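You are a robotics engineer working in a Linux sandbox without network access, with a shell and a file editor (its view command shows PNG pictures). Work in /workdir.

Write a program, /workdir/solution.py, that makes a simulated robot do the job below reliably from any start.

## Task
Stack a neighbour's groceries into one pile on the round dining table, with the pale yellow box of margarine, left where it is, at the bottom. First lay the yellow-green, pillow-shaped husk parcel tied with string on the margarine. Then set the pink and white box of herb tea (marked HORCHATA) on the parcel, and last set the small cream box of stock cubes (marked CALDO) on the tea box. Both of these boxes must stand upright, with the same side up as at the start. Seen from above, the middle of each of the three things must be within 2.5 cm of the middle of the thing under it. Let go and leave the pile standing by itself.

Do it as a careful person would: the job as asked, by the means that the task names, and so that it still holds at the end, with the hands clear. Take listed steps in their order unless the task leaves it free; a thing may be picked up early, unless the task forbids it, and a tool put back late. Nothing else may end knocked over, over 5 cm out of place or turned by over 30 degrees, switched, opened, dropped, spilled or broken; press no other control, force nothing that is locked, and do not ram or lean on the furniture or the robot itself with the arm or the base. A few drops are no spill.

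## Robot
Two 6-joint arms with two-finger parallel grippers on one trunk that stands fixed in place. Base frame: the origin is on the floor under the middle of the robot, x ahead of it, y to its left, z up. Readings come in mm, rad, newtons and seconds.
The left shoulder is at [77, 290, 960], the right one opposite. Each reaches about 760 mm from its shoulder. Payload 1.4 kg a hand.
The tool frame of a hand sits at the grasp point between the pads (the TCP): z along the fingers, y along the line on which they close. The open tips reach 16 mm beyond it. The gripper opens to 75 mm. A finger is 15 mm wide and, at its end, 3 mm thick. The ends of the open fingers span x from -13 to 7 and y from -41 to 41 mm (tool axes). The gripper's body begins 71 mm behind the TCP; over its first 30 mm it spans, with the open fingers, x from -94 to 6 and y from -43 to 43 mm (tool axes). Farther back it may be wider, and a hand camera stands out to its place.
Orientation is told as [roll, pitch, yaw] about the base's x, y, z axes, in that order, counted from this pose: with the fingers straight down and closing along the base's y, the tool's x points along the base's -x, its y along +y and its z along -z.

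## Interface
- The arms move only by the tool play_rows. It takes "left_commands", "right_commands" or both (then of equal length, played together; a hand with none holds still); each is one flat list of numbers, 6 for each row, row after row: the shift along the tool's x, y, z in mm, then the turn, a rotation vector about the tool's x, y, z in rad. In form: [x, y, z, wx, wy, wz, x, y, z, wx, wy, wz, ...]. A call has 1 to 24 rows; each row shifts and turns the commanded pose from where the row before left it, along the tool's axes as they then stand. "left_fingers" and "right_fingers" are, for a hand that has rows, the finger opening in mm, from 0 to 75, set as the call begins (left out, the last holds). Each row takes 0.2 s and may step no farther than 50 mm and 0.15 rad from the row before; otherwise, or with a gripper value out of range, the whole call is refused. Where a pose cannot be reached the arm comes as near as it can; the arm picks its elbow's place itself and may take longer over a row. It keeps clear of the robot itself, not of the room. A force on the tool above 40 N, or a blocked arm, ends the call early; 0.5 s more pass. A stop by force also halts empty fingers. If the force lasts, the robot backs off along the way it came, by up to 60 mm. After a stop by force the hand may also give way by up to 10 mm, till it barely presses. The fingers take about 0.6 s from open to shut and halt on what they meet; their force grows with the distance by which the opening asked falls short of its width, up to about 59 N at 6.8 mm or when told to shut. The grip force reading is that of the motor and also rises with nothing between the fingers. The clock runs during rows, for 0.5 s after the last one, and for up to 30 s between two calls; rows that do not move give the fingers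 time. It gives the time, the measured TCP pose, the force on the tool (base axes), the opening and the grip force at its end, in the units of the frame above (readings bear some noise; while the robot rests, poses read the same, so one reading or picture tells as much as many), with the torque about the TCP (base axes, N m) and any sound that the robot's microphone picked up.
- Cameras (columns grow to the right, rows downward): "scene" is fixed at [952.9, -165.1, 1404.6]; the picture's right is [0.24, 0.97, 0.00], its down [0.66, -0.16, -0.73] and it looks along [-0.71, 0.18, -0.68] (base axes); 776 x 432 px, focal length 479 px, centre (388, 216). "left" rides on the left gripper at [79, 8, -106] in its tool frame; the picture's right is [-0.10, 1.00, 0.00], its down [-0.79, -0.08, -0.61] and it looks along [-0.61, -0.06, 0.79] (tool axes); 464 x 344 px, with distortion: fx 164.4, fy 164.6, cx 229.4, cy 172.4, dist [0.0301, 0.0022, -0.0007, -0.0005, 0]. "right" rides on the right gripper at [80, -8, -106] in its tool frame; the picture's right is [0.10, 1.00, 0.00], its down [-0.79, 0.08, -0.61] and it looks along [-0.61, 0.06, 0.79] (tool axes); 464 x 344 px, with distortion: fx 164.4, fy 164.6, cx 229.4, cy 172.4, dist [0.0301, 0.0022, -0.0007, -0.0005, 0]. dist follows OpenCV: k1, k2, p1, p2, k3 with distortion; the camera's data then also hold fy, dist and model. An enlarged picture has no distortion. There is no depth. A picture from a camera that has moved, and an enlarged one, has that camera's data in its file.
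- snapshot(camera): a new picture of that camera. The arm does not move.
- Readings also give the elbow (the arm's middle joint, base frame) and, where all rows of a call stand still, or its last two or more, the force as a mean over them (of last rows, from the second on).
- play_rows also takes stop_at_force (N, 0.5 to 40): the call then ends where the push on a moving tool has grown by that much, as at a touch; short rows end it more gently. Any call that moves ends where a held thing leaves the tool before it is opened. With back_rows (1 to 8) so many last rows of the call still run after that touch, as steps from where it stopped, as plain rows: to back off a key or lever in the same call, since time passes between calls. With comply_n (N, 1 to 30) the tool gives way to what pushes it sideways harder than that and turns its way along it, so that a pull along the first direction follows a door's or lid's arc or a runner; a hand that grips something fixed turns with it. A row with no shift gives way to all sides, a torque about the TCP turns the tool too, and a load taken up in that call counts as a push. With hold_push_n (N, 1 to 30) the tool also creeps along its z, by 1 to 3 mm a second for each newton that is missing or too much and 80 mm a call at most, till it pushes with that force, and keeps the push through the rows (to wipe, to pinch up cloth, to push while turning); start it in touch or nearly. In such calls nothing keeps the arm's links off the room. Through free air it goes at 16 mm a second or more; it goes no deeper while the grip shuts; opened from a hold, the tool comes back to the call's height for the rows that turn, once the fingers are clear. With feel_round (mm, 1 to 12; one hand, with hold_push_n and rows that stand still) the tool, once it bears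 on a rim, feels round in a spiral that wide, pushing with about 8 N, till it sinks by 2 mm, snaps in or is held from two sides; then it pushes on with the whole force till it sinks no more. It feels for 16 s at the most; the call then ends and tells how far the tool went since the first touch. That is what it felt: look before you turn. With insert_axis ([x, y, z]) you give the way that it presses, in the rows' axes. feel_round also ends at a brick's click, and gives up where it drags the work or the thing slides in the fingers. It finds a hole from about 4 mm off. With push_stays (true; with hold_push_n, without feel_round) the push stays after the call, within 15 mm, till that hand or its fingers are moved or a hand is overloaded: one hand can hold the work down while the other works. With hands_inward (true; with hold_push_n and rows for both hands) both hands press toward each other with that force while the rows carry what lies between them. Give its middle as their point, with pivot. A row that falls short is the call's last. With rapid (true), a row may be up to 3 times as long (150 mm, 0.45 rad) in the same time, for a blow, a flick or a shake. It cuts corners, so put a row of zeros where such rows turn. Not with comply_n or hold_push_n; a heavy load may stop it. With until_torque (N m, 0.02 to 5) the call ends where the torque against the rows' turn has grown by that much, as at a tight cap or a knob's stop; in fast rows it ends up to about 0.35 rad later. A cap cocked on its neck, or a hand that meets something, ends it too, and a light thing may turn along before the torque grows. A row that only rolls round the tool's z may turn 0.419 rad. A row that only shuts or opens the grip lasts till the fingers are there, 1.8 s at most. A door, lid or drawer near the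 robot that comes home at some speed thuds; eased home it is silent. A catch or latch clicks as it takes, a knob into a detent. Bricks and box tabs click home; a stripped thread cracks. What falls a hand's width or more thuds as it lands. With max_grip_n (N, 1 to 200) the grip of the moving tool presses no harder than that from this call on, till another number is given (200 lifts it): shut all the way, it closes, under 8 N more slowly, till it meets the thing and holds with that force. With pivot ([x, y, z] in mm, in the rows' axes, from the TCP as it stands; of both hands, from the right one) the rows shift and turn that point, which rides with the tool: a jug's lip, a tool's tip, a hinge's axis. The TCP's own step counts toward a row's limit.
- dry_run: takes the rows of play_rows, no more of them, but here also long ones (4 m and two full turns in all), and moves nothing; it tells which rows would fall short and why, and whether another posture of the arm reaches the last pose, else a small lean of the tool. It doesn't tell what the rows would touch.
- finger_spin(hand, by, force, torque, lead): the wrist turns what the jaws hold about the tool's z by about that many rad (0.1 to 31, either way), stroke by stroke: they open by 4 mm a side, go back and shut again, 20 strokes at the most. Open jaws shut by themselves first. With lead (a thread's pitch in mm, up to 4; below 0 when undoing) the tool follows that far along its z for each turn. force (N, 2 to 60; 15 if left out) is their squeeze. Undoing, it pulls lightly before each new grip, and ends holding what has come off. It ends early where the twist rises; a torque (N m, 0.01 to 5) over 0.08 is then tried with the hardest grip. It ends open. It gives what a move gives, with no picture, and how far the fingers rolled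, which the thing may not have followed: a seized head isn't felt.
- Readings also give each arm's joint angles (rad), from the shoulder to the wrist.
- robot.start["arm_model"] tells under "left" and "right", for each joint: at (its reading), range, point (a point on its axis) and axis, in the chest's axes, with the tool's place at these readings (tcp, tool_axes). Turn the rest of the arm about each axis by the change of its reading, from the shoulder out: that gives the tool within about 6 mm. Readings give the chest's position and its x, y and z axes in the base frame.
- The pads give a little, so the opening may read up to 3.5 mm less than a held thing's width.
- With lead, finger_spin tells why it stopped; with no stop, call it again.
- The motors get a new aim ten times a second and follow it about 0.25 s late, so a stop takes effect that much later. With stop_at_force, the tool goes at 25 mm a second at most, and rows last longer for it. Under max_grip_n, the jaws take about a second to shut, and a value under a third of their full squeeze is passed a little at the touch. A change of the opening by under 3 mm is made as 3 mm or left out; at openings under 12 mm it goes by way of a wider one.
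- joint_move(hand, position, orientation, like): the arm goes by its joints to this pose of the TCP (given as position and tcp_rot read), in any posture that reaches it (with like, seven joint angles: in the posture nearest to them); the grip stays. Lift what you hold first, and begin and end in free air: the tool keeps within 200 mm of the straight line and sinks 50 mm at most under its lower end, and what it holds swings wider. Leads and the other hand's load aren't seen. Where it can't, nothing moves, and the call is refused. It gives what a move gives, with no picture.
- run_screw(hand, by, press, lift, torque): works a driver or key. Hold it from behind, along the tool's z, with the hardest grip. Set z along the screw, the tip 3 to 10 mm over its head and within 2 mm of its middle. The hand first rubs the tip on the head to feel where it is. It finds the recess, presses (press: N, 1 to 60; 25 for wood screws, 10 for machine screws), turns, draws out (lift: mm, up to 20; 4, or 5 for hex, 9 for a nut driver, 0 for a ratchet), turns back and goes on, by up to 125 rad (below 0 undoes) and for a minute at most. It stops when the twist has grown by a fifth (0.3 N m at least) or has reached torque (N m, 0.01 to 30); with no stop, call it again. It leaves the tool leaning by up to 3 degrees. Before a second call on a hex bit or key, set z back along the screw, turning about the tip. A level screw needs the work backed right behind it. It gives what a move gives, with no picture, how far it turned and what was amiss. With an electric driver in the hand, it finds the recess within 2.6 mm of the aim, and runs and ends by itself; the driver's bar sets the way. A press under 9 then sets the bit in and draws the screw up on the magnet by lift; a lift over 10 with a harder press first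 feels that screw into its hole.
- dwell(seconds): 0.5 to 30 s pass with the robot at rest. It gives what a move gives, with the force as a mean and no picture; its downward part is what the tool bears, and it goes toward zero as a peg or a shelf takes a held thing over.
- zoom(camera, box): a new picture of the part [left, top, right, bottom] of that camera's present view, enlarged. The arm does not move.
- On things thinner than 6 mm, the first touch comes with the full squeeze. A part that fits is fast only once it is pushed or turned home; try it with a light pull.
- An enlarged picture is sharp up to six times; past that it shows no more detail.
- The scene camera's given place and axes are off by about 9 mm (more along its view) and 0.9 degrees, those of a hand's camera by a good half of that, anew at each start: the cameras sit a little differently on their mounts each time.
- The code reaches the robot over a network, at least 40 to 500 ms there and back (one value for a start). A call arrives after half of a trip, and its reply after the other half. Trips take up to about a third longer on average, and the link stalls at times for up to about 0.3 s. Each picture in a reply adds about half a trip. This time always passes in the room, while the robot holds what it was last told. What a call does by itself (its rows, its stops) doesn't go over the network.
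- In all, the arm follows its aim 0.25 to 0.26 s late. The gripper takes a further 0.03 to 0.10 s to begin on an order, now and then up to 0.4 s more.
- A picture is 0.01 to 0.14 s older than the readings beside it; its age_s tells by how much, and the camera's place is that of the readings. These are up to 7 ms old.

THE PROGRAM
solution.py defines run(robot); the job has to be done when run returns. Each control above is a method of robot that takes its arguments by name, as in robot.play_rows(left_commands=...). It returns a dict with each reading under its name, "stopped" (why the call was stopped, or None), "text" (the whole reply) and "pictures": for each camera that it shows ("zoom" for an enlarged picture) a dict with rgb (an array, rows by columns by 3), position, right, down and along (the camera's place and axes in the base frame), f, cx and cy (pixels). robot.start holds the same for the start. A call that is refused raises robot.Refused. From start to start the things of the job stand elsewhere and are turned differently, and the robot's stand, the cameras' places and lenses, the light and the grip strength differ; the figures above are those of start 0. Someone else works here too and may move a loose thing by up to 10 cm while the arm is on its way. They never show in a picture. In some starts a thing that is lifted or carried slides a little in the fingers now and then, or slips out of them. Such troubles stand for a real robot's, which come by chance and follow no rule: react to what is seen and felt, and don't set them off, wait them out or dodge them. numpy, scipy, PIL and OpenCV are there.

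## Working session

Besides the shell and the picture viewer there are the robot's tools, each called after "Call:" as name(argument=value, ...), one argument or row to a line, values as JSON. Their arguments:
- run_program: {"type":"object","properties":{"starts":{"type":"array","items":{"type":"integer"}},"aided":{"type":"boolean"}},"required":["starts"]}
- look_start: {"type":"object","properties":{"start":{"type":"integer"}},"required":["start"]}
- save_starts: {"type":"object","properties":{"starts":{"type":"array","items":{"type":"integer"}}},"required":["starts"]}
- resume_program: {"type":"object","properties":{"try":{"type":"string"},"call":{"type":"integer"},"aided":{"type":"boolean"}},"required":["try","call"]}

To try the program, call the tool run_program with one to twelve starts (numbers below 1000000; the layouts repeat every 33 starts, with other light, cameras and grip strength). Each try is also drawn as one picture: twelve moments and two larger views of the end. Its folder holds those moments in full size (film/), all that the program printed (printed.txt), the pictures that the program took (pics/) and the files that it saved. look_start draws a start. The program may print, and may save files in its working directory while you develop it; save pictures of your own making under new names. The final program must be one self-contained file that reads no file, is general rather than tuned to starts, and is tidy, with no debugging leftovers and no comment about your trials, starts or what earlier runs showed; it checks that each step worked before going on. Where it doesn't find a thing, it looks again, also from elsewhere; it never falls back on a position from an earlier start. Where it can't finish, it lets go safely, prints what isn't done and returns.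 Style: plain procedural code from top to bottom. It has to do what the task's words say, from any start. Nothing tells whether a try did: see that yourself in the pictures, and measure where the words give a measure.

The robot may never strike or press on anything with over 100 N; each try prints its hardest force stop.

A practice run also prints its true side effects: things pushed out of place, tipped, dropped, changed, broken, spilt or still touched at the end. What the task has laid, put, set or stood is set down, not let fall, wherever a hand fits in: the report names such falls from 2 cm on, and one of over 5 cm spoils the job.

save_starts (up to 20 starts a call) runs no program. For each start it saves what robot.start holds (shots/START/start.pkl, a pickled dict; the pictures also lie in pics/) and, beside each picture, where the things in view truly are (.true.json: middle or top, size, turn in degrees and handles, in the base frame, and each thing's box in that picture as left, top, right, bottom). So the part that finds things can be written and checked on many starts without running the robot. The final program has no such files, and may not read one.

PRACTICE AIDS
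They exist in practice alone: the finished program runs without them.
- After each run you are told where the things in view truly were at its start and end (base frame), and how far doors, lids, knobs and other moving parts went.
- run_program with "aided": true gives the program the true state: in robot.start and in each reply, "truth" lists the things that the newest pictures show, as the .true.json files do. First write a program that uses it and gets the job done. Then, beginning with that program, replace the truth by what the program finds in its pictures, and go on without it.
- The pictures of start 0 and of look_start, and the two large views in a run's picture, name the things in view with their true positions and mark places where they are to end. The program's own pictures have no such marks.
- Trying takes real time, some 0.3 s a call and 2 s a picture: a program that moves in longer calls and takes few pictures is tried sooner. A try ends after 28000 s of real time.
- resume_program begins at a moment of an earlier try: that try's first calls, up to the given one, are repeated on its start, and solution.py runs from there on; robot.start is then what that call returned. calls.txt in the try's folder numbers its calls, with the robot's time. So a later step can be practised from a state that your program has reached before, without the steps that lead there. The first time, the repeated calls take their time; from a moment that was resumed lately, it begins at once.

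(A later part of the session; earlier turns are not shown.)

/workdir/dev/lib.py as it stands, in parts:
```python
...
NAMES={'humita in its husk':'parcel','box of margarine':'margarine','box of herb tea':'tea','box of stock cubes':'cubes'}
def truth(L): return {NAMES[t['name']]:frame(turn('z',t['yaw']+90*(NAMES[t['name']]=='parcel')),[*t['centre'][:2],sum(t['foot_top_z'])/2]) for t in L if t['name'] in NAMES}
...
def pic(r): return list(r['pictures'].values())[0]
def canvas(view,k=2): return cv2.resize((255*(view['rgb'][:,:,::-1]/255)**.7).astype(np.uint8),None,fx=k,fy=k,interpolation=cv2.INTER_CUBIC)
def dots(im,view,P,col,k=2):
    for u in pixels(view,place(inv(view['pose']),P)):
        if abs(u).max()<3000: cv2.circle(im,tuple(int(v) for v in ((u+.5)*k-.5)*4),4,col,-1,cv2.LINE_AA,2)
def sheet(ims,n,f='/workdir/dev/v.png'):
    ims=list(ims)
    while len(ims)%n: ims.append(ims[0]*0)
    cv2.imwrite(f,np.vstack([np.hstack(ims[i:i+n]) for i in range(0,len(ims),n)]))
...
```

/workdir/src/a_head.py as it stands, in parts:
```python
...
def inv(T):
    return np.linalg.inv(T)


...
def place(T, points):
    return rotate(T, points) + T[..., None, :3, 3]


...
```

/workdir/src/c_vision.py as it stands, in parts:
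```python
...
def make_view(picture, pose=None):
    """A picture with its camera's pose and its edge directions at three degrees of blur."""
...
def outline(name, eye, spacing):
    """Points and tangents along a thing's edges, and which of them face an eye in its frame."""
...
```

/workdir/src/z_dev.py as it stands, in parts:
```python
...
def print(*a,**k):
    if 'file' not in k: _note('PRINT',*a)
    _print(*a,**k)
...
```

```bash
cd /workdir; cat > dev/sh.py <<'EOF'
import sys,glob,cv2,numpy as np
# sh.py run start:call[,call...] ...   -> dev/v.png
run=sys.argv[1];ims=[]
for a in sys.argv[2:]:
    s,cs=a.split(':')
    for c in cs.split(','):
        f=sorted(glob.glob(f'/workdir/runs/{int(run):03d}_start{s}/dev_{int(c):03d}_*.jpg'))[-1]
        im=cv2.resize(cv2.imread(f),(696,516),interpolation=cv2.INTER_AREA);cv2.putText(im,s,(5,25),0,.8,(0,255,255),2);ims.append(im)
n=3 if len(ims)>4 else 2
while len(ims)%n: ims.append(ims[0]*0)
cv2.imwrite('/workdir/dev/v.png',np.vstack([np.hstack(ims[i:i+n]) for i in range(0,len(ims),n)]))
EOF
python dev/sh.py 6 11:17,25,68,96 1:108 8:128 2:50,98 9:69; grep -v truth runs/006_start2/dev.txt | sed -n '/=== PICK tea/,/PRINT the tea/p' | cut -c1-190;  for s in 2 5 8 13 9; do grep -A3 -B5 PRINT runs/006_start$s/dev.txt | grep truth | head -3; done
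```

```text
[58] === PICK tea left cost1.5 tilt55 [-6.1  0.  14.8] 75.0 [586. -90. 868.] yaw-20
[59] follow l d [  35.4 -177.5 -125.9] err [0.4 0.4 3.8] [-0.1  0.1  0.6] z886.7 F [-0.4, 0.0, 1.1] w74.9 m31
[60] follow l d [ -0.4  -0.4 -13.8] err [ 0.3 -0.2 -1.2] [ 0.2 -0.2 -0.3] z871.7 F [-1.1, -1.2, 1.6] w74.9 m25
[61] FIX l chg [-7.9 -0.3 12.7] [-3.2 -1.7  2.2] shift [-7.9 -0.3 12.7] [-3.2 -1.7  2.2] {'m': 0.33, 't': 0.89, 'c': 0.2, 'p': 0.75} 1.1s
[62]    rows left {'left_fingers': 75.0} w 74.9 F 0.0 
[63] follow l d [ 0.  0. 20.] err [-2.6  0.1 -5.3] [ 0.   0.5 -0. ] z899.0 F [-0.2, -1.2, -2.4] w74.9 m32
[64] follow l d [ 21.9 -11.  -27.6] err [1.9 0.  5.9] [-0.3 -0.9 -0.3] z877.3 F [-3.0, -1.0, 0.7] w74.9 m37
[65] follow l d [ -1.9  -0.  -15.9] err [ 0.  -0.8 -1.3] [0.2 0.4 0.1] z860.1 F [-1.4, -0.3, 0.9] w74.9 m33
[66] follow l d [ 7.7 -6.9 -6.3] err [-1.7 -0.2 -1.3] [ 0.1  0.4 -0.4] z852.5 F [-0.5, 2.0, 0.8] w74.9 m33
[67] FIX l chg [-7.8  6.4 -0.8] [-4.7 -4.2  0.1] shift [-15.6   6.   11.9] [-8.  -5.9  2.3] {'t': 0.81, 'p': 0.86} 0.3s
[68] follow l d [ 12.7 -10.3   0.4] err [0.6 0.2 2.5] [-0.4 -0.8  0.2] z853.4 F [-2.2, 1.6, -1.3] w74.9 m51
[69] follow l d [-0.6 -0.2 -2.5] err [ 0.1 -0.4 -0.5] [-0.1  0.   0.2] z850.4 F [-3.6, 1.0, -0.5] w74.9 m52
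[70] follow l d [ 17.  -16.7 -16.4] err [-3.2  1.3 -1.7] [ 0.2  0.8 -0.1] z832.3 F [-1.9, 2.0, 1.1] w74.9 m59
[71] follow l d [ 21.8 -19.9 -16.8] err [1.7 0.6 1.5] [ 0.1  0.1 -0.3] z817.0 F [-1.7, 2.5, 2.5] w74.9 m71
[72] follow l d [ 2.4 -4.7 -5.5] err [ 0.2 -0.7  0.2] [ 0.1 -0.1  0.2] z811.7 F [-1.4, 1.5, 2.0] w74.9 m72
[73] FIX l chg [ 5.  -5.7  5.3] [-0.   0.5  0.3] shift [-10.6   0.4  17.2] [-8.  -5.4  2.6] {'t': 0.71} 0.4s
[74] follow l d [-4.8  5.1 -6. ] err [ 3.5 -4.3  3.9] [-0.1 -0.3  0.5] z813.7 F [-0.4, -1.1, 1.8] w74.9 m69
[75] follow l d [-3.5  4.3 -3.9] err [ 0.7  1.2 -0.1] [-0.  -0.2  0.4] z809.7 F [0.4, -1.2, 2.9] w74.9 m66
[76]    rows left {'left_fingers': 0.0, 'max_grip_n': 9.0} w 58.7 F 8.1 
[77]    rows left {} w 58.7 F 7.8 
[78] follow l d [ 0.  0. 30.] err [-6.3  1.6 -8.2] [ 0.3  1.  -0.3] z830.6 F [-0.7, 0.4, -3.0] w58.7 m68
[79] follow l d [ 6.3 -1.6  8.2] err [-1.   0.  -0.2] [ 0.1  0.5 -0.1] z838.6 F [3.2, -1.0, -4.1] w58.7 m71
[80] LOAD tea chg [-2.4 -0.5 -4.7 -0.1 -5.4 -0.1] 0.83 at [360.8 151.1 829.2] foot794.2 tilt5.0
[80] === SET tea left cost1.8 tilt55 [-6.1  0.  14.8] 75.0 [586.6 -89.9 868. ] yaw-30
[81]    extra {'left hand out of reach, approached as far as the arm can': 'row 16 (row 16: the arm is stretched; short by 4.0 mm and 0.0 rad)'}
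[81] follow l d [ 225.4 -242.8   79.3] err [-10.7  24.8   7. ] [-0.  -0.4 -1.5] z923.9 F [1.0, 0.2, 0.4] w58.7 m0
[82]    extra {'left hand out of reach, approached as far as the arm can': 'row 2 (row 2: the arm is stretched; short by 8.0 mm and 0.0 rad)'}
[82] follow l d [ 10.7 -24.8  -7. ] err [-14.2  24.9  -5.1] [ 0.8  0.9 -1.4] z911.8 F [3.7, -1.7, -3.4] w58.7 m0
[83]    extra {'left hand out of reach, approached as far as the arm can': 'row 2 (row 2: the arm is stretched; short by 9.0 mm and 0.0 rad)'}
[83] follow l d [ 14.2 -24.9   5.1] err [-11.2  20.9   3.7] [-0.3 -0.5 -1. ] z920.6 F [4.9, -2.8, -0.9] w58.7 m0
[84]    extra {'left hand out of reach, approached as far as the arm can': 'row 2 (row 2: the arm is stretched; short by 6.0 mm and 0.0 rad)'}
[84] follow l d [ 11.2 -20.9  -3.7] err [-4.6 15.2 32. ] [-2.6 -3.9 -0.8] z948.9 F [-0.5, 1.0, 1.8] w58.7 m0
[85]    extra {'left hand out of reach, approached as far as the arm can': 'row 2 (row 2: the arm is stretched; short by 6.0 mm and 0.017 rad)'}
[85] follow l d [  4.6 -15.2 -32. ] err [-8.8 16.2 16.2] [-1.4 -2.2 -0.7] z933.1 F [-4.6, 4.9, 0.6] w58.7 m0
[86] LOAD tea chg [-0.1  0.2 -0.2 -0.2  0.1 -0.2] 0.82 at [576.7 -71.6 918.9] foot883.9 tilt1.6
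[86] FIX l chg [ 0.4  3.8 -3.1] [1.  0.1 0.6] shift [-10.2   4.2  14.1] [-7.  -5.4  3.2] {'p': 0.2} 0.5s
[87]    extra {'left hand out of reach, approached as far as the arm can': 'row 3 (row 3: the arm is stretched; short by 5.0 mm and 0.0 rad)'}
[87] follow l d [  9.6 -22.5 -27.7] err [-13.6  22.5   5.2] [ 1.4  0.8 -0.1] z901.9 F [7.0, -3.7, -1.9] w58.7 m0
[88] LOAD tea chg [ 0.1 -0.2  0.1  0.2 -0.   0.2] 0.82 at [572.6 -66.5 891.2] foot856.2 tilt2.1
[88] FIX l chg [-3.6 -4.6  0.1] [-2.5  2.2 -0.8] shift [-13.8  -0.4  14.2] [-9.4 -3.   2.6] {'m': 0.45, 'p': 0.01} 0.4s
[89]    extra {'left hand out of reach, approached as far as the arm can': 'row 3 (row 3: the arm is stretched; short by 6.0 mm and 0.0 rad)'}
[89] follow l d [ 17.4 -18.8 -13.5] err [-12.9  12.6  31.9] [-2.1  0.5 -0.6] z918.7 F [-6.2, 4.5, -0.2] w58.7 m0
[90] LOAD tea chg [-0.1  0.2 -0.2 -0.2 -0.  -0.2] 0.83 at [574.3 -77.1 910.5] foot875.5 tilt2.3
[90] FIX l chg [-2.1  1.6 -2.5] [ 1.   0.9 -0. ] shift [-15.9   1.2  11.7] [-8.4 -2.1  2.7] {'p': 0.28} 0.4s
[91]    extra {'left hand out of reach, approached as far as the arm can': 'row 5 (row 5: the arm is stretched; short by 6.0 mm and 0.0 rad)'}
[91] follow l d [ 14.3 -15.  -35.9] err [-12.7  11.8   3.6] [-0.1  2.3 -0.1] z884.2 F [5.1, -3.8, -1.8] w58.7 m0
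[92]    extra {'left hand out of reach, approached as far as the arm can': 'row 5 (row 5: the arm is stretched; short by 5.0 mm and 0.0 rad)'}
[92] follow l d [ 12.7 -11.8  -7.1] err [-2.4  2.9 39.4] [-2.8 -2.2  0.4] z916.5 F [-2.5, 3.2, 0.7] w58.7 m0
[93]    extra {'left hand out of reach, approached as far as the arm can': 'row 10 (row 10: the arm is stretched; short by 4.0 mm and 0.0 rad)'}
[93] follow l d [  2.4  -2.9 -39.4] err [-6.4  3.8 11.4] [-0.9 -0.4  0.3] z888.5 F [-4.9, 3.5, 1.1] w58.7 m0
[94]    extra {'left hand out of reach, approached as far as the arm can': 'row 4 (row 4: the arm is stretched; short by 5.0 mm and 0.0 rad)'}
[94] follow l d [  6.4  -3.8 -11.4] err [-8.3  5.6 -9.4] [ 0.2  1.1 -0. ] z867.7 F [2.8, -1.4, 0.1] w58.7 m0
[96]    rows left {'left_fingers': 75.0} w 74.6 F 0.0 
[97] follow l d [-59.   35.   58.4] err [-0.5  1.8 -9.3] [ 0.6  0.4 -0.7] z929.6 F [-7.5, 7.4, -2.4] w74.6 m50
[98] FIX l chg [-0.9  2.7  1.1] [0.2 0.2 0.8] shift [-16.7   3.9  12.8] [-8.2 -2.   3.4] {'m': 0.12, 'c': 0.24, 'p': -0.13, 't': 0.23} 0.3s
[98] PRINT the tea is not where it was
[102] === PICK tea right cost1.1 tilt50 [-5.9  0.  15.3] 75.0 [586. -91. 868.] yaw-10
[103] follow r d [247.1 345.3 -52.5] err [-1.4 -1.1  5.5] [ 0.9  0.2 -0.2] z959.5 F [2.5, 2.3, 2.1] w74.9 m42
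[104] FIX r chg [-0.5  1.1  4.7] [ 1.7 -2.  -0.5] shift [-0.5  1.1  4.7] [ 1.7 -2.  -0.5] {'m': 0.77, 'c': 0.89, 'p': 0.68, 't': 0.81} 1.2s
[105]    rows right {'right_fingers': 75.0} w 74.9 F 0.1 
[106] follow r d [ 15.6  -9.1 -12.7] err [-1.2  3.7  1.1] [-0.  -0.5  0.1] z952.3 F [-5.3, -4.7, 0.1] w74.9 m36
[107] follow r d [  1.2  -3.7 -11.1] err [ 0.9 -0.4  0.9] [-0.3 -0.2  0. ] z942.1 F [-0.2, -0.2, 0.5] w74.9 m40
[108] follow r d [ 13.3  -8.  -14.8] err [ 0.5 -0.9  4.2] [-0.2 -0.4 -0.4] z931.5 F [-0.2, 0.9, 1.8] w74.9 m41
[109] follow r d [-0.5  0.9 -4.2] err [ 0.3  0.  -1.1] [-0.   0.2  0.1] z926.2 F [-0.8, -0.2, 1.3] w74.9 m42
[110] FIX r chg [-1.8  2.5 -0. ] [-0.2 -0.3  0.2] shift [-2.3  3.6  4.7] [ 1.5 -2.3 -0.3] {'m': 0.79, 'c': 0.96, 'p': 0.59, 't': 0.75} 0.3s
[111] follow r d [ 5.2 -4.8 -1.2] err [-1.7 -0.2 -2. ] [-0.2  0.1  0. ] z922.1 F [-4.0, -3.2, -0.9] w74.9 m43
[112] follow r d [1.7 0.2 2. ] err [ 0.4  0.7 -0.4] [-0.1 -0.1  0. ] z923.7 F [-3.3, -3.2, 0.2] w74.9 m41
[113] follow r d [ 16.6 -10.7 -16.2] err [-0. -1.  2.] [-0.1  0.2 -0.1] z909.5 F [-3.4, -1.3, 1.0] w74.9 m41
[114] follow r d [ 18.2  -9.8 -19.7] err [-2.  -0.6 -2.7] [-0.4  0.4 -0. ] z887.1 F [-3.9, -2.5, 0.9] w74.9 m41
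[115] follow r d [ 6.6 -2.2 -1.8] err [1.1 1.7 0.5] [ 0.5 -0.1  0.2] z885.8 F [-6.1, -3.4, 0.3] w74.9 m39
[116] FIX r chg [ 0.8 -0.3 -0.7] [-0.2  0.1 -0.5] shift [-1.5  3.3  4. ] [ 1.4 -2.3 -0.8] {'m': 0.76, 'p': 0.54, 't': 0.78} 0.3s
[117] follow r d [-0.2 -1.9 -1. ] err [ 1.1  0.5 -2.2] [-0.  -0.1  0.1] z881.1 F [-0.3, 1.6, 0.9] w74.9 m41
[118] follow r d [-1.1 -0.5  2.2] err [ 0.4  0.1 -2.5] [0.1 0.2 0.2] z880.8 F [-0.4, -0.1, 0.3] w74.9 m41
[119] follow r d [-0.4 -0.1  2.5] err [ 0.3 -0.9 -2.4] [-0.   0.3  0.1] z880.9 F [2.9, 2.6, 0.3] w74.9 m41
[120] follow r d [-0.3  0.9  2.4] err [-0.4 -0.4 -2.3] [-0.2  0.2 -0. ] z881.0 F [2.2, 1.1, -0.6] w74.9 m41
[121]    rows right {'right_fingers': 0.0, 'max_grip_n': 9.0} w 58.4 F 8.8 
[122]    rows right {} w 58.4 F 9.1 
[123] follow r d [ 0.  0. 30.] err [-2.2 -1.5 -8.6] [-0.4  0.8 -0. ] z901.8 F [-0.9, -0.2, -2.3] w58.4 m34
[124] follow r d [2.2 1.5 8.6] err [-0.2  1.1  3.9] [-0.   0.   0.2] z914.3 F [5.1, 2.6, -1.2] w58.4 m31
[125] LOAD tea chg [-0.9 -0.1  1.2  0.6  1.1  0.3] 0.81 at [584.6 -92.4 900.7] foot865.7 tilt1.1
[125] === SET tea right cost1.1 tilt50 [-5.9  0.  15.3] 75.0 [586.6 -91.5 868. ] yaw-10
[126] follow r d [ 1.1 -2.   7.1] err [-0.9  1.2  0.3] [-0.4  0.3 -0.1] z920.8 F [2.7, 3.4, -1.1] w58.4 m74
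[127] LOAD tea chg [ 0.3  0.1 -0.  -0.2  0.5 -0.2] 0.70 at [585.7 -90.4 907.1] foot872.1 tiltnan
[127] FIX r chg [-0.3  1.7  1.4] [-0.7  0.5  0. ] shift [-1.8  5.   5.4] [ 0.7 -1.8 -0.8] {'m': 0.91, 'p': 0.44} 0.3s
[128] follow r d [  1.4  -3.2 -20.6] err [ 1.1 -0.1  7. ] [ 0.3 -0.4  0.1] z907.7 F [3.7, 3.1, 1.6] w58.4 m86
[129] LOAD tea chg [-0.1  0.1 -0.  -0.1 -0.2 -0. ] 0.68 at [588.1 -91.8 894.3] foot859.3 tiltnan
[129] FIX r chg [ 0.2 -0.4  0.5] [ 0.1  0.1 -0.1] shift [-1.6  4.6  5.9] [ 0.8 -1.6 -0.9] {'m': 0.83, 'p': 0.59} 0.1s
[130] follow r d [ -0.8   1.6 -16.7] err [ 1.6 -0.6  9.8] [ 0.7 -0.9  0.2] z900.4 F [0.0, -0.9, 0.6] w58.4 m90
[131] LOAD tea chg [ 0.  0. -0. -0.  0. -0.] 0.71 at [589.2 -91.3 886.9] foot851.9 tiltnan
[131] FIX r chg [ 0.5 -0.8  0.7] [ 0.1  0.1 -0. ] shift [-1.1  3.9  6.6] [ 0.9 -1.5 -0.9] {'m': 0.86, 'c': 0.85, 'p': 0.57} 0.2s
[132] follow r d [ -2.    1.6 -15.5] err [ 0.4 -0.7  0.6] [-0.   0.3  0.2] z885.2 F [-1.6, -1.7, 0.8] w58.4 m90
[133] follow r d [-0.4  0.7 -4.1] err [ 1.  -1.1  0.9] [-0.3  0.1 -0.1] z882.0 F [0.4, -0.3, 1.0] w58.4 m91
[135]    rows right {'right_fingers': 75.0} w 74.9 F 0.1 
[136] follow r d [-69.7  12.   55.8] err [ 1.2  2.2 -9.2] [-0.4  0.3  0.3] z929.4 F [4.6, 2.2, -0.7] w74.9 m120
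[137] FIX r chg [-0.7 -2.2 -0.1] [ 0.5 -0.4  0.2] shift [-1.8  1.7  6.5] [ 1.4 -1.9 -0.7] {'m': 0.81, 'c': 0.82, 'p': 0.63, 't': 0.75} 0.5s
[137] things {'m': array([589. , -90.8, 782.5]), 'c': array([531.6,  17.4, 785. ]), 'p': array([588.6, -91.5, 819. ]), 't': array([588. , -94.4, 868. ])}
[138] follow r d [ 0. -0. 20.] err [-2.7 -2.4 -5.9] [-0.5  0.8  0.1] z942.6 F [0.5, -0.6, -2.0] w74.9 m115
[139] follow r d [-251.4 -313.2   67.3] err [-0.3  1.   3.3] [ 0.2 -0.8 -0.7] z1013.2 F [5.5, -1.1, 2.4] w74.9 m16
[139] === PICK cubes left cost4.5 tilt55 [-16.6   0.   16.8] 50.0 [588.  -94.4 928. ] yaw-40
[140] follow l d [ 198.2 -297.7 -144.4] err [-3.4 -1.   9.2] [-0.2 -0.   0.5] z874.1 F [0.3, 0.7, 2.4] w74.6 m120
[141] follow l d [ 3.4  1.  -9.2] err [-0.6 -1.7 -1. ] [-0.2 -0.  -0.2] z863.9 F [-0.1, -0.8, 2.3] w74.6 m120
[142] FIX l chg [-9.  -5.  13.7] [-4.9 -0.9  1.7] shift [-9.  -5.  13.7] [-4.9 -0.9  1.7] {'m': 0.74, 'c': 0.8, 'p': 0.51, 't': 0.83} 1.1s
[143]    rows left {'left_fingers': 50.0} w 50.5 F 0.1 
[144] follow l d [ 14.5   3.9 -24.1] err [-2.7 -0.8 -1.1] [-0.5  0.3 -0.3] z852.4 F [-3.1, 0.8, 1.0] w50.5 m132
[145] follow l d [12.4 -8.9 -8.6] err [-1.2  4.6 -3.1] [0.4 0.7 0.2] z840.7 F [-3.8, 2.6, 1.9] w50.5 m140
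[146] follow l d [ 1.2 -4.6  3.1] err [ 2.1 -1.1  0.6] [ 0.3 -0.5  0.1] z844.4 F [-2.2, 1.2, 0.5] w50.5 m142
[147] FIX l chg [ 0.3  1.7 -0.5] [ 0.1 -0.1  0.7] shift [-8.7 -3.3 13.2] [-4.7 -1.1  2.3] {'m': 0.52, 'c': 0.73, 't': 0.81} 0.3s
[148] follow l d [ 0.9 -4.4 -1.8] err [-0.2  0.1  0.1] [ 0.1 -0.1  0.2] z841.1 F [-3.9, 1.6, 2.2] w50.5 m144
[149] follow l d [ 16.2 -16.4 -16.2] err [-1.3  0.2  0.9] [-0.1 -0.  -0.5] z825.8 F [-3.3, 2.1, 1.3] w50.5 m157
[150] follow l d [ 18.7 -17.9 -18.2] err [ 1.6 -0.6  1.3] [-0.1  0.  -0.1] z808.9 F [-2.8, 2.4, 0.9] w50.5 m164
[151] follow l d [ 2.5 -3.4 -5.3] err [-1.6  0.   0. ] [ 0.   0.2 -0.2] z803.6 F [-3.4, 2.8, 1.0] w50.5 m161
[152] FIX l chg [-1.   0.8 -0.5] [ 0.1 -0.1  0.1] shift [-9.7 -2.5 12.7] [-4.6 -1.1  2.5] {'m': 0.64, 'c': 0.7, 't': 0.81} 0.4s
[153] follow l d [ 4.2 -4.  -0.1] err [ 2.4 -2.1  3.3] [-0.1 -0.6  0.3] z805.1 F [-3.2, 2.2, 0.9] w50.5 m156
[154] follow l d [-2.4  2.1 -3.3] err [ 2.4 -1.4  2.3] [-0.1 -0.4  0.3] z804.1 F [-1.7, 0.6, 1.7] w50.5 m156
[155] follow l d [-2.4  1.4 -2.3] err [ 0.3  0.2 -0.1] [0.1 0.2 0.1] z801.7 F [0.5, 0.0, 1.8] w50.5 m156
[156]    rows left {'left_fingers': 0.0, 'max_grip_n': 9.0} w 29.4 F 10.9 
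[157]    rows left {} w 29.4 F 11.6 
[158] follow l d [ 0.  0. 30.] err [-11.1   5.3 -24.7] [ 1.5  3.4 -0.3] z806.5 F [-0.4, -0.3, -4.0] w29.4 m156
[159] follow l d [11.1 -5.3 24.7] err [-3.1  1.4 -1.4] [ 0.3  0.5 -0.2] z829.8 F [-0.3, -0.5, -3.6] w29.4 m156
[160] LOAD cubes chg [-1.4 -0.1  1.1  0.  -1.1 -0.1] 0.77 at [530.6  18.3 813.1] foot788.1 tilt0.7
[160] === SET cubes left cost8.3 tilt55 [-27.1   0.   16.8] 50.0 [587.3 -94.3 928. ] yaw-30
[161] follow l d [  51.9 -118.8  155.1] err [-1.3  1.6 25.4] [-1.  -2.  -0.2] z1009.1 F [5.2, -3.5, 1.7] w29.4 m16
[162] follow l d [  1.3  -1.6 -25.4] err [-0.4  1.5 -3.9] [ 0.4  0.6 -0. ] z979.8 F [-2.9, 3.2, -0.8] w29.4 m15
[163] LOAD cubes chg [ 1.8  0.2 -1.7 -0.   1.6 -0.1] 0.55 at [584.8 -90.2 961.2] foot936.2 tilt2.3
[163] FIX l chg [-2.7 -4.2 -2.7] [-1.  -0.  -0.2] shift [-12.4  -6.7  10. ] [-5.6 -1.2  2.2] {'t': 0.76} 0.8s
[164] follow l d [  4.7   0.6 -11.6] err [-1.5 -3.1 -2.2] [-0.3  0.6 -0.1] z962.0 F [1.9, -1.4, 0.6] w29.4 m23
[165] LOAD cubes chg [-1.1 -0.2  0.9 -0.1 -0.2  0.2] 0.51 at [587.1 -97.7 945.1] foot920.1 tiltnan
[165] FIX l chg [ 0.4 -0.2  0.3] [ 0.   0.1 -0.1] shift [-12.   -6.9  10.3] [-5.6 -1.   2.1] {'t': 0.66} 0.3s
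[166] follow l d [-0.4  3.8 -7.4] err [-0.8 -1.2 -8.3] [ 0.1  0.6 -0. ] z945.6 F [0.6, 0.5, -1.9] w29.4 m30
[167] LOAD cubes chg [ 1.  -0.1 -0.9 -0.   0.6 -0. ] 0.62 at [585.5 -93.5 927.8] foot902.8 tilt1.0
[167] FIX l chg [-0.7 -1.5 -0.1] [ 0.1 -0.1 -0.2] shift [-12.7  -8.4  10.3] [-5.6 -1.1  1.9] {'p': 0.73, 't': 0.65} 0.4s
[168] follow l d [2.3 1.4 3.6] err [-1.1 -1.7 -2.4] [ 0.2  0.5 -0.1] z945.9 F [5.5, -5.7, -1.4] w29.4 m31
[169] follow l d [ 1.1  1.7 -1.1] err [-0.4 -0.3  0.4] [-0.2 -0.1  0.1] z945.2 F [5.7, -4.4, 0.6] w29.4 m35
[171]    rows left {'left_fingers': 55.0} w 55.4 F 0.1 
[172] follow l d [-65.5  37.6  49.2] err [ 6.3 -0.1  8.4] [-1.  -1.9 -0. ] z1008.7 F [4.1, -3.2, 0.6] w55.4 m82
[173] follow l d [-6.3  0.1 -8.4] err [-0.9 -0.4  2.6] [-0.  -0.5  0.1] z1002.9 F [1.1, -0.3, 0.1] w55.4 m83
[174] FIX l chg [2.1 0.2 2.8] [-0.  -0.2  0. ] shift [-10.7  -8.2  13.1] [-5.6 -1.3  2. ] {'p': 0.69, 't': 0.63, 'c': 0.7} 0.4s
[174] things {'m': array([589.3, -91.1, 782.5]), 'p': array([587.7, -90.2, 819. ]), 't': array([587.2, -93.8, 868. ]), 'c': array([586.8, -93.5, 928. ])}
[175] follow l d [-243.3  436.7    5.4] err [ 1.3 -1.4  1.1] [0.1 0.1 0.2] z1011.0 F [2.4, 0.1, 1.7] w55.4 m25
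[9]    truth p[527.0, -170.0]z760.0y-43.0t0 m[589.0, -91.0]z760.0y-50.0t0 t[363.0, 148.0]z760.0y-45.0t0 c[532.0, 17.0]z760.0y-45.0t0
[47]    truth p[586.0, -90.0]z805.0y-100.0t3 m[589.0, -91.0]z760.0y-50.0t0 t[363.0, 148.0]z760.0y-45.0t0 c[532.0, 17.0]z760.0y-45.0t0
[50]    truth p[586.0, -90.0]z805.0y-100.0t0 m[589.0, -91.0]z760.0y-50.0t0 t[363.0, 148.0]z760.0y-45.0t0 c[532.0, 17.0]z760.0y-45.0t0
[9]    truth p[541.0, -223.0]z760.0y-37.0t0 m[501.0, -73.0]z760.0y128.0t0 t[331.0, 99.0]z760.0y-45.0t0 c[415.0, -4.0]z760.0y-45.0t0
[9]    truth p[619.0, -272.0]z760.0y-45.0t0 m[488.0, -89.0]z760.0y27.0t0 t[284.0, 83.0]z760.0y-45.0t0 c[434.0, -6.0]z760.0y-45.0t0
[120]    truth p[488.0, -90.0]z805.0y-64.0t0 m[488.0, -89.0]z760.0y27.0t0 t[487.0, -93.0]z833.0y-155.0t0 c[484.0, -94.0]z903.0y26.0t1
[123]    truth p[488.0, -90.0]z805.0y-64.0t0 m[488.0, -89.0]z760.0y27.0t0 t[487.0, -92.0]z833.0y-155.0t0 c[484.0, -94.0]z903.0y26.0t0
[10]    truth p[490.0, -168.0]z760.0y-45.0t0 m[542.0, -46.0]z760.0y145.0t0 t[262.0, 168.0]z760.0y-45.0t0 c[420.0, 58.0]z760.0y-45.0t0
[69]    truth p[503.0, 10.0]z805.0y-11.0t0 m[504.0, 12.0]z760.0y-71.0t0 t[500.0, 11.0]z833.0y-81.0t0 c[456.0, 169.0]z760.0y-46.0t0
```

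View /workdir/dev/v.png

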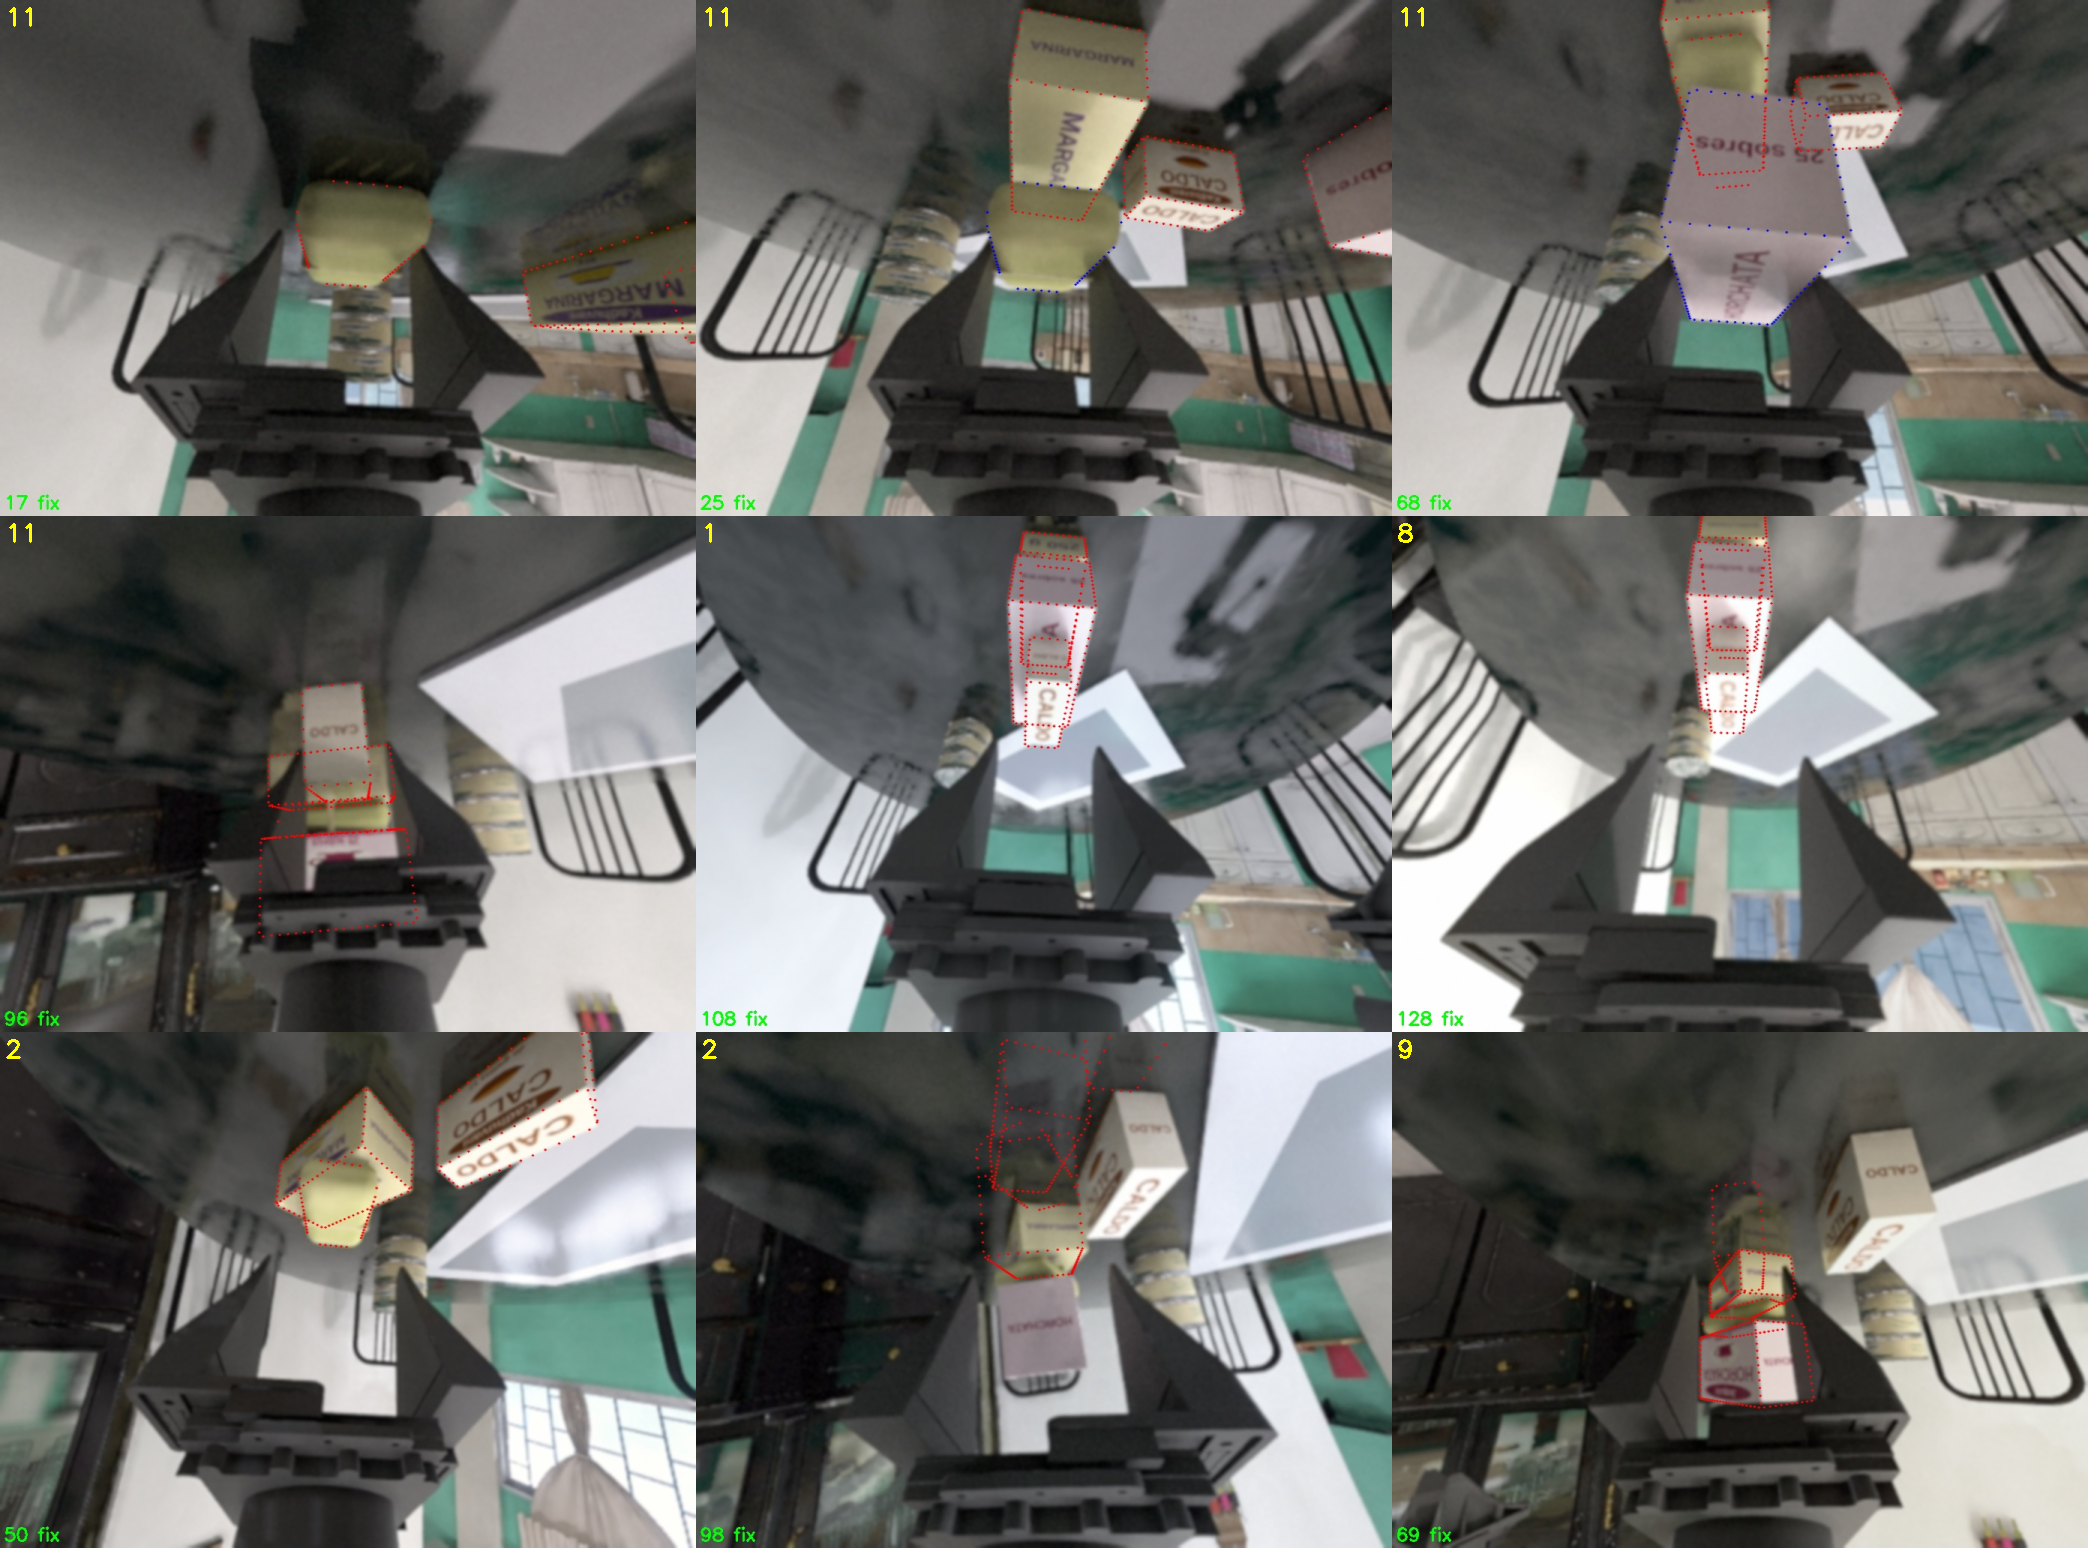

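```bash
cd /workdir; python dev/sh.py 6 2:61,67,73,86,90,98; grep -E '^\[(9[4-9]|100)\]' runs/006_start2/dev.txt | cut -c1-200; cd dev; python -c "
from lib import *
L=pickle.load(open('/workdir/runs/006_start2/log.pkl','rb'))
for i in range(93,100):
    k,kw,r=L[i]
    if k=='snapshot': p=pic(r);print(i,k,kw,p['position'],p['along'],{a:b for a,b in p.items() if a in('age_s','f','cx','cy')},r['text'][:300])
    else: print(i,k,r['left_position'],r['left_tcp_rot'],r['left_joint angles'])
"
```

```text
[94]    extra {'left hand out of reach, approached as far as the arm can': 'row 4 (row 4: the arm is stretched; short by 5.0 mm and 0.0 rad)'}
[94] follow l d [  6.4  -3.8 -11.4] err [-8.3  5.6 -9.4] [ 0.2  1.1 -0. ] z867.7 F [2.8, -1.4, 0.1] w58.7 m0
[95]    truth p[586.0, -91.0]z804.0y-100.0t0 m[589.0, -91.0]z760.0y-50.0t0 t[584.0, -92.0]z832.0y-30.0t1 c[532.0, 17.0]z760.0y-45.0t0
[96]    rows left {'left_fingers': 75.0} w 74.6 F 0.0 
[97] follow l d [-59.   35.   58.4] err [-0.5  1.8 -9.3] [ 0.6  0.4 -0.7] z929.6 F [-7.5, 7.4, -2.4] w74.6 m50
[98]    truth p[586.0, -91.0]z805.0y-100.0t0 m[589.0, -91.0]z760.0y-50.0t0 t[584.0, -91.0]z833.0y-31.0t0 c[532.0, 17.0]z760.0y-45.0t0
[98] FIX l chg [-0.9  2.7  1.1] [0.2 0.2 0.8] shift [-16.7   3.9  12.8] [-8.2 -2.   3.4] {'m': 0.12, 'c': 0.24, 'p': -0.13, 't': 0.23} 0.3s
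[98] PRINT the tea is not where it was
[99]    rows left {'left_fingers': 75.0} w 74.6 F 0.0 
[100] follow l d [ 0.  0. 40.] err [ 2.5 -2.1 -0.1] [-0.  -0.1  0.1] z956.2 F [-4.6, 4.3, -1.9] w74.6 m32
93 play_rows [591.5, -84.7, 876.8] [0.136, -0.765, -0.674] [0.658, 1.3, 0.0, 0.316, 0.759, 1.696, -0.01]
94 play_rows [589.6, -82.9, 856.0] [0.136, -0.733, -0.677] [0.658, 1.353, 0.0, 0.276, 0.777, 1.695, -0.014]
95 snapshot {'camera': 'left'} [487.4  -7.1 884.4] [ 0.8 -0.6 -0.2] {'f': 164.4, 'cx': 229.4, 'cy': 172.4, 'age_s': 0.037} taken
96 play_rows [590.9, -83.3, 868.8] [0.141, -0.751, -0.681] [0.658, 1.316, 0.0, 0.307, 0.764, 1.696, -0.017]
97 play_rows [531.4, -46.5, 917.9] [0.145, -0.737, -0.695] [0.672, 0.777, 0.0, 1.129, 0.496, 1.7, -0.017]
98 snapshot {'camera': 'left'} [427.8  32.  944.1] [ 0.8 -0.6 -0.2] {'f': 164.4, 'cx': 229.4, 'cy': 172.4, 'age_s': 0.044} taken
99 play_rows [529.4, -45.2, 916.3] [0.143, -0.726, -0.695] [0.672, 0.777, 0.0, 1.129, 0.506, 1.7, -0.017]
```

View /workdir/dev/v.png

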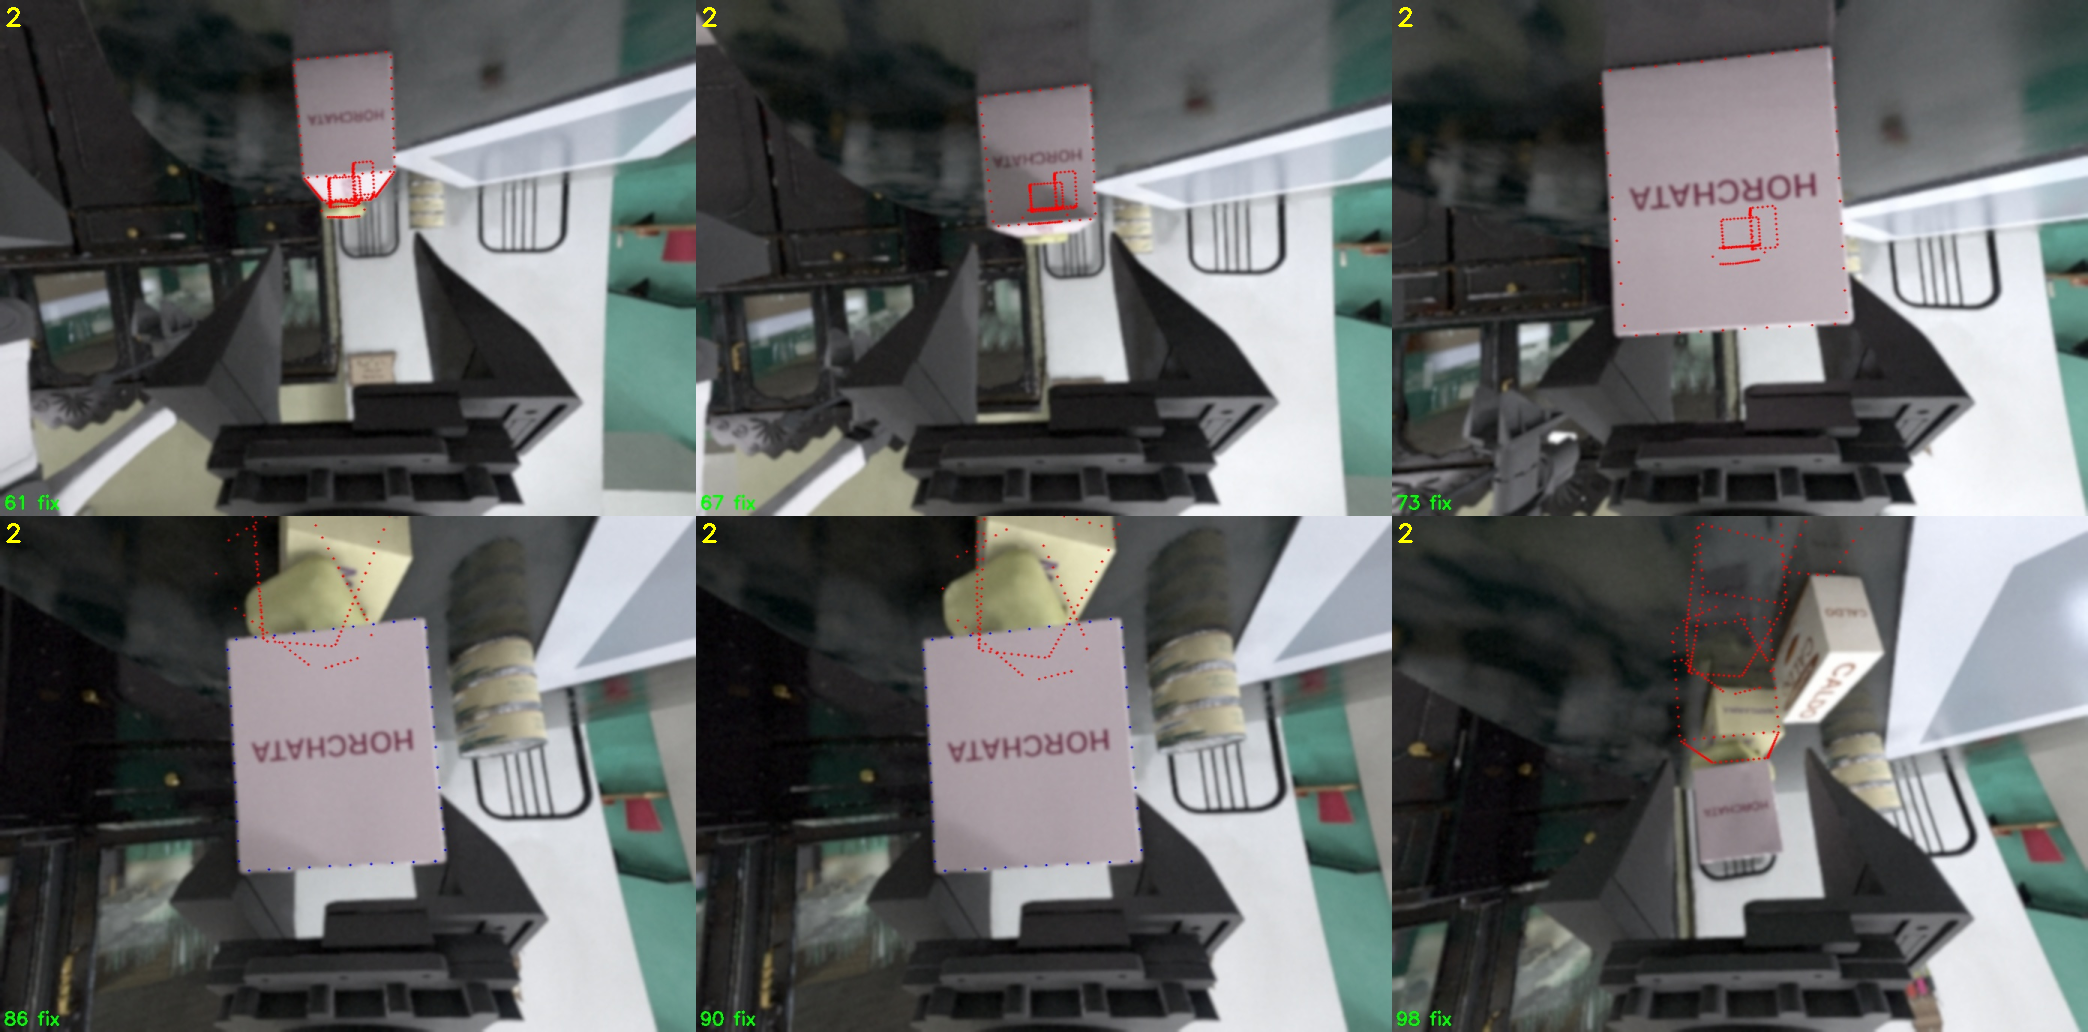

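```bash
cd /workdir/dev; export OMP_NUM_THREADS=1; cat > t1.py <<'EOF'
from lib import *
L=pickle.load(open('/workdir/runs/006_start2/log.pkl','rb'))
ims=[]
for i in (86,95,98,142):
    k,kw,r=L[i];v=make_view(pic(r));W=truth(r['truth']);im=canvas(v)
    print(i,v['pose'][:3,3],[(t['name'][-6:],t['box']) for t in r['truth'] if t['name'] in NAMES])
    for n,T in W.items():
        P,_,f=outline(n,place(inv(T),v['pose'][None,:3,3])[0],5.);dots(im,v,place(T,P[f]),(0,0,255))
    ims.append(im)
sheet(ims,2)
EOF
python t1.py; ls /workdir/runs/006_start2/dev_09*
```

```text
/workdir/runs/006_start2/dev_090_023.jpg
/workdir/runs/006_start2/dev_090_024.jpg
/workdir/runs/006_start2/dev_098_025.jpgTraceback (most recent call last):
  File "/workdir/dev/t1.py", line 6, in <module>
    print(i,v['pose'][:3,3],[(t['name'][-6:],t['box']) for t in r['truth'] if t['name'] in NAMES])
                                             ~^^^^^^^
KeyError: 'box'
```

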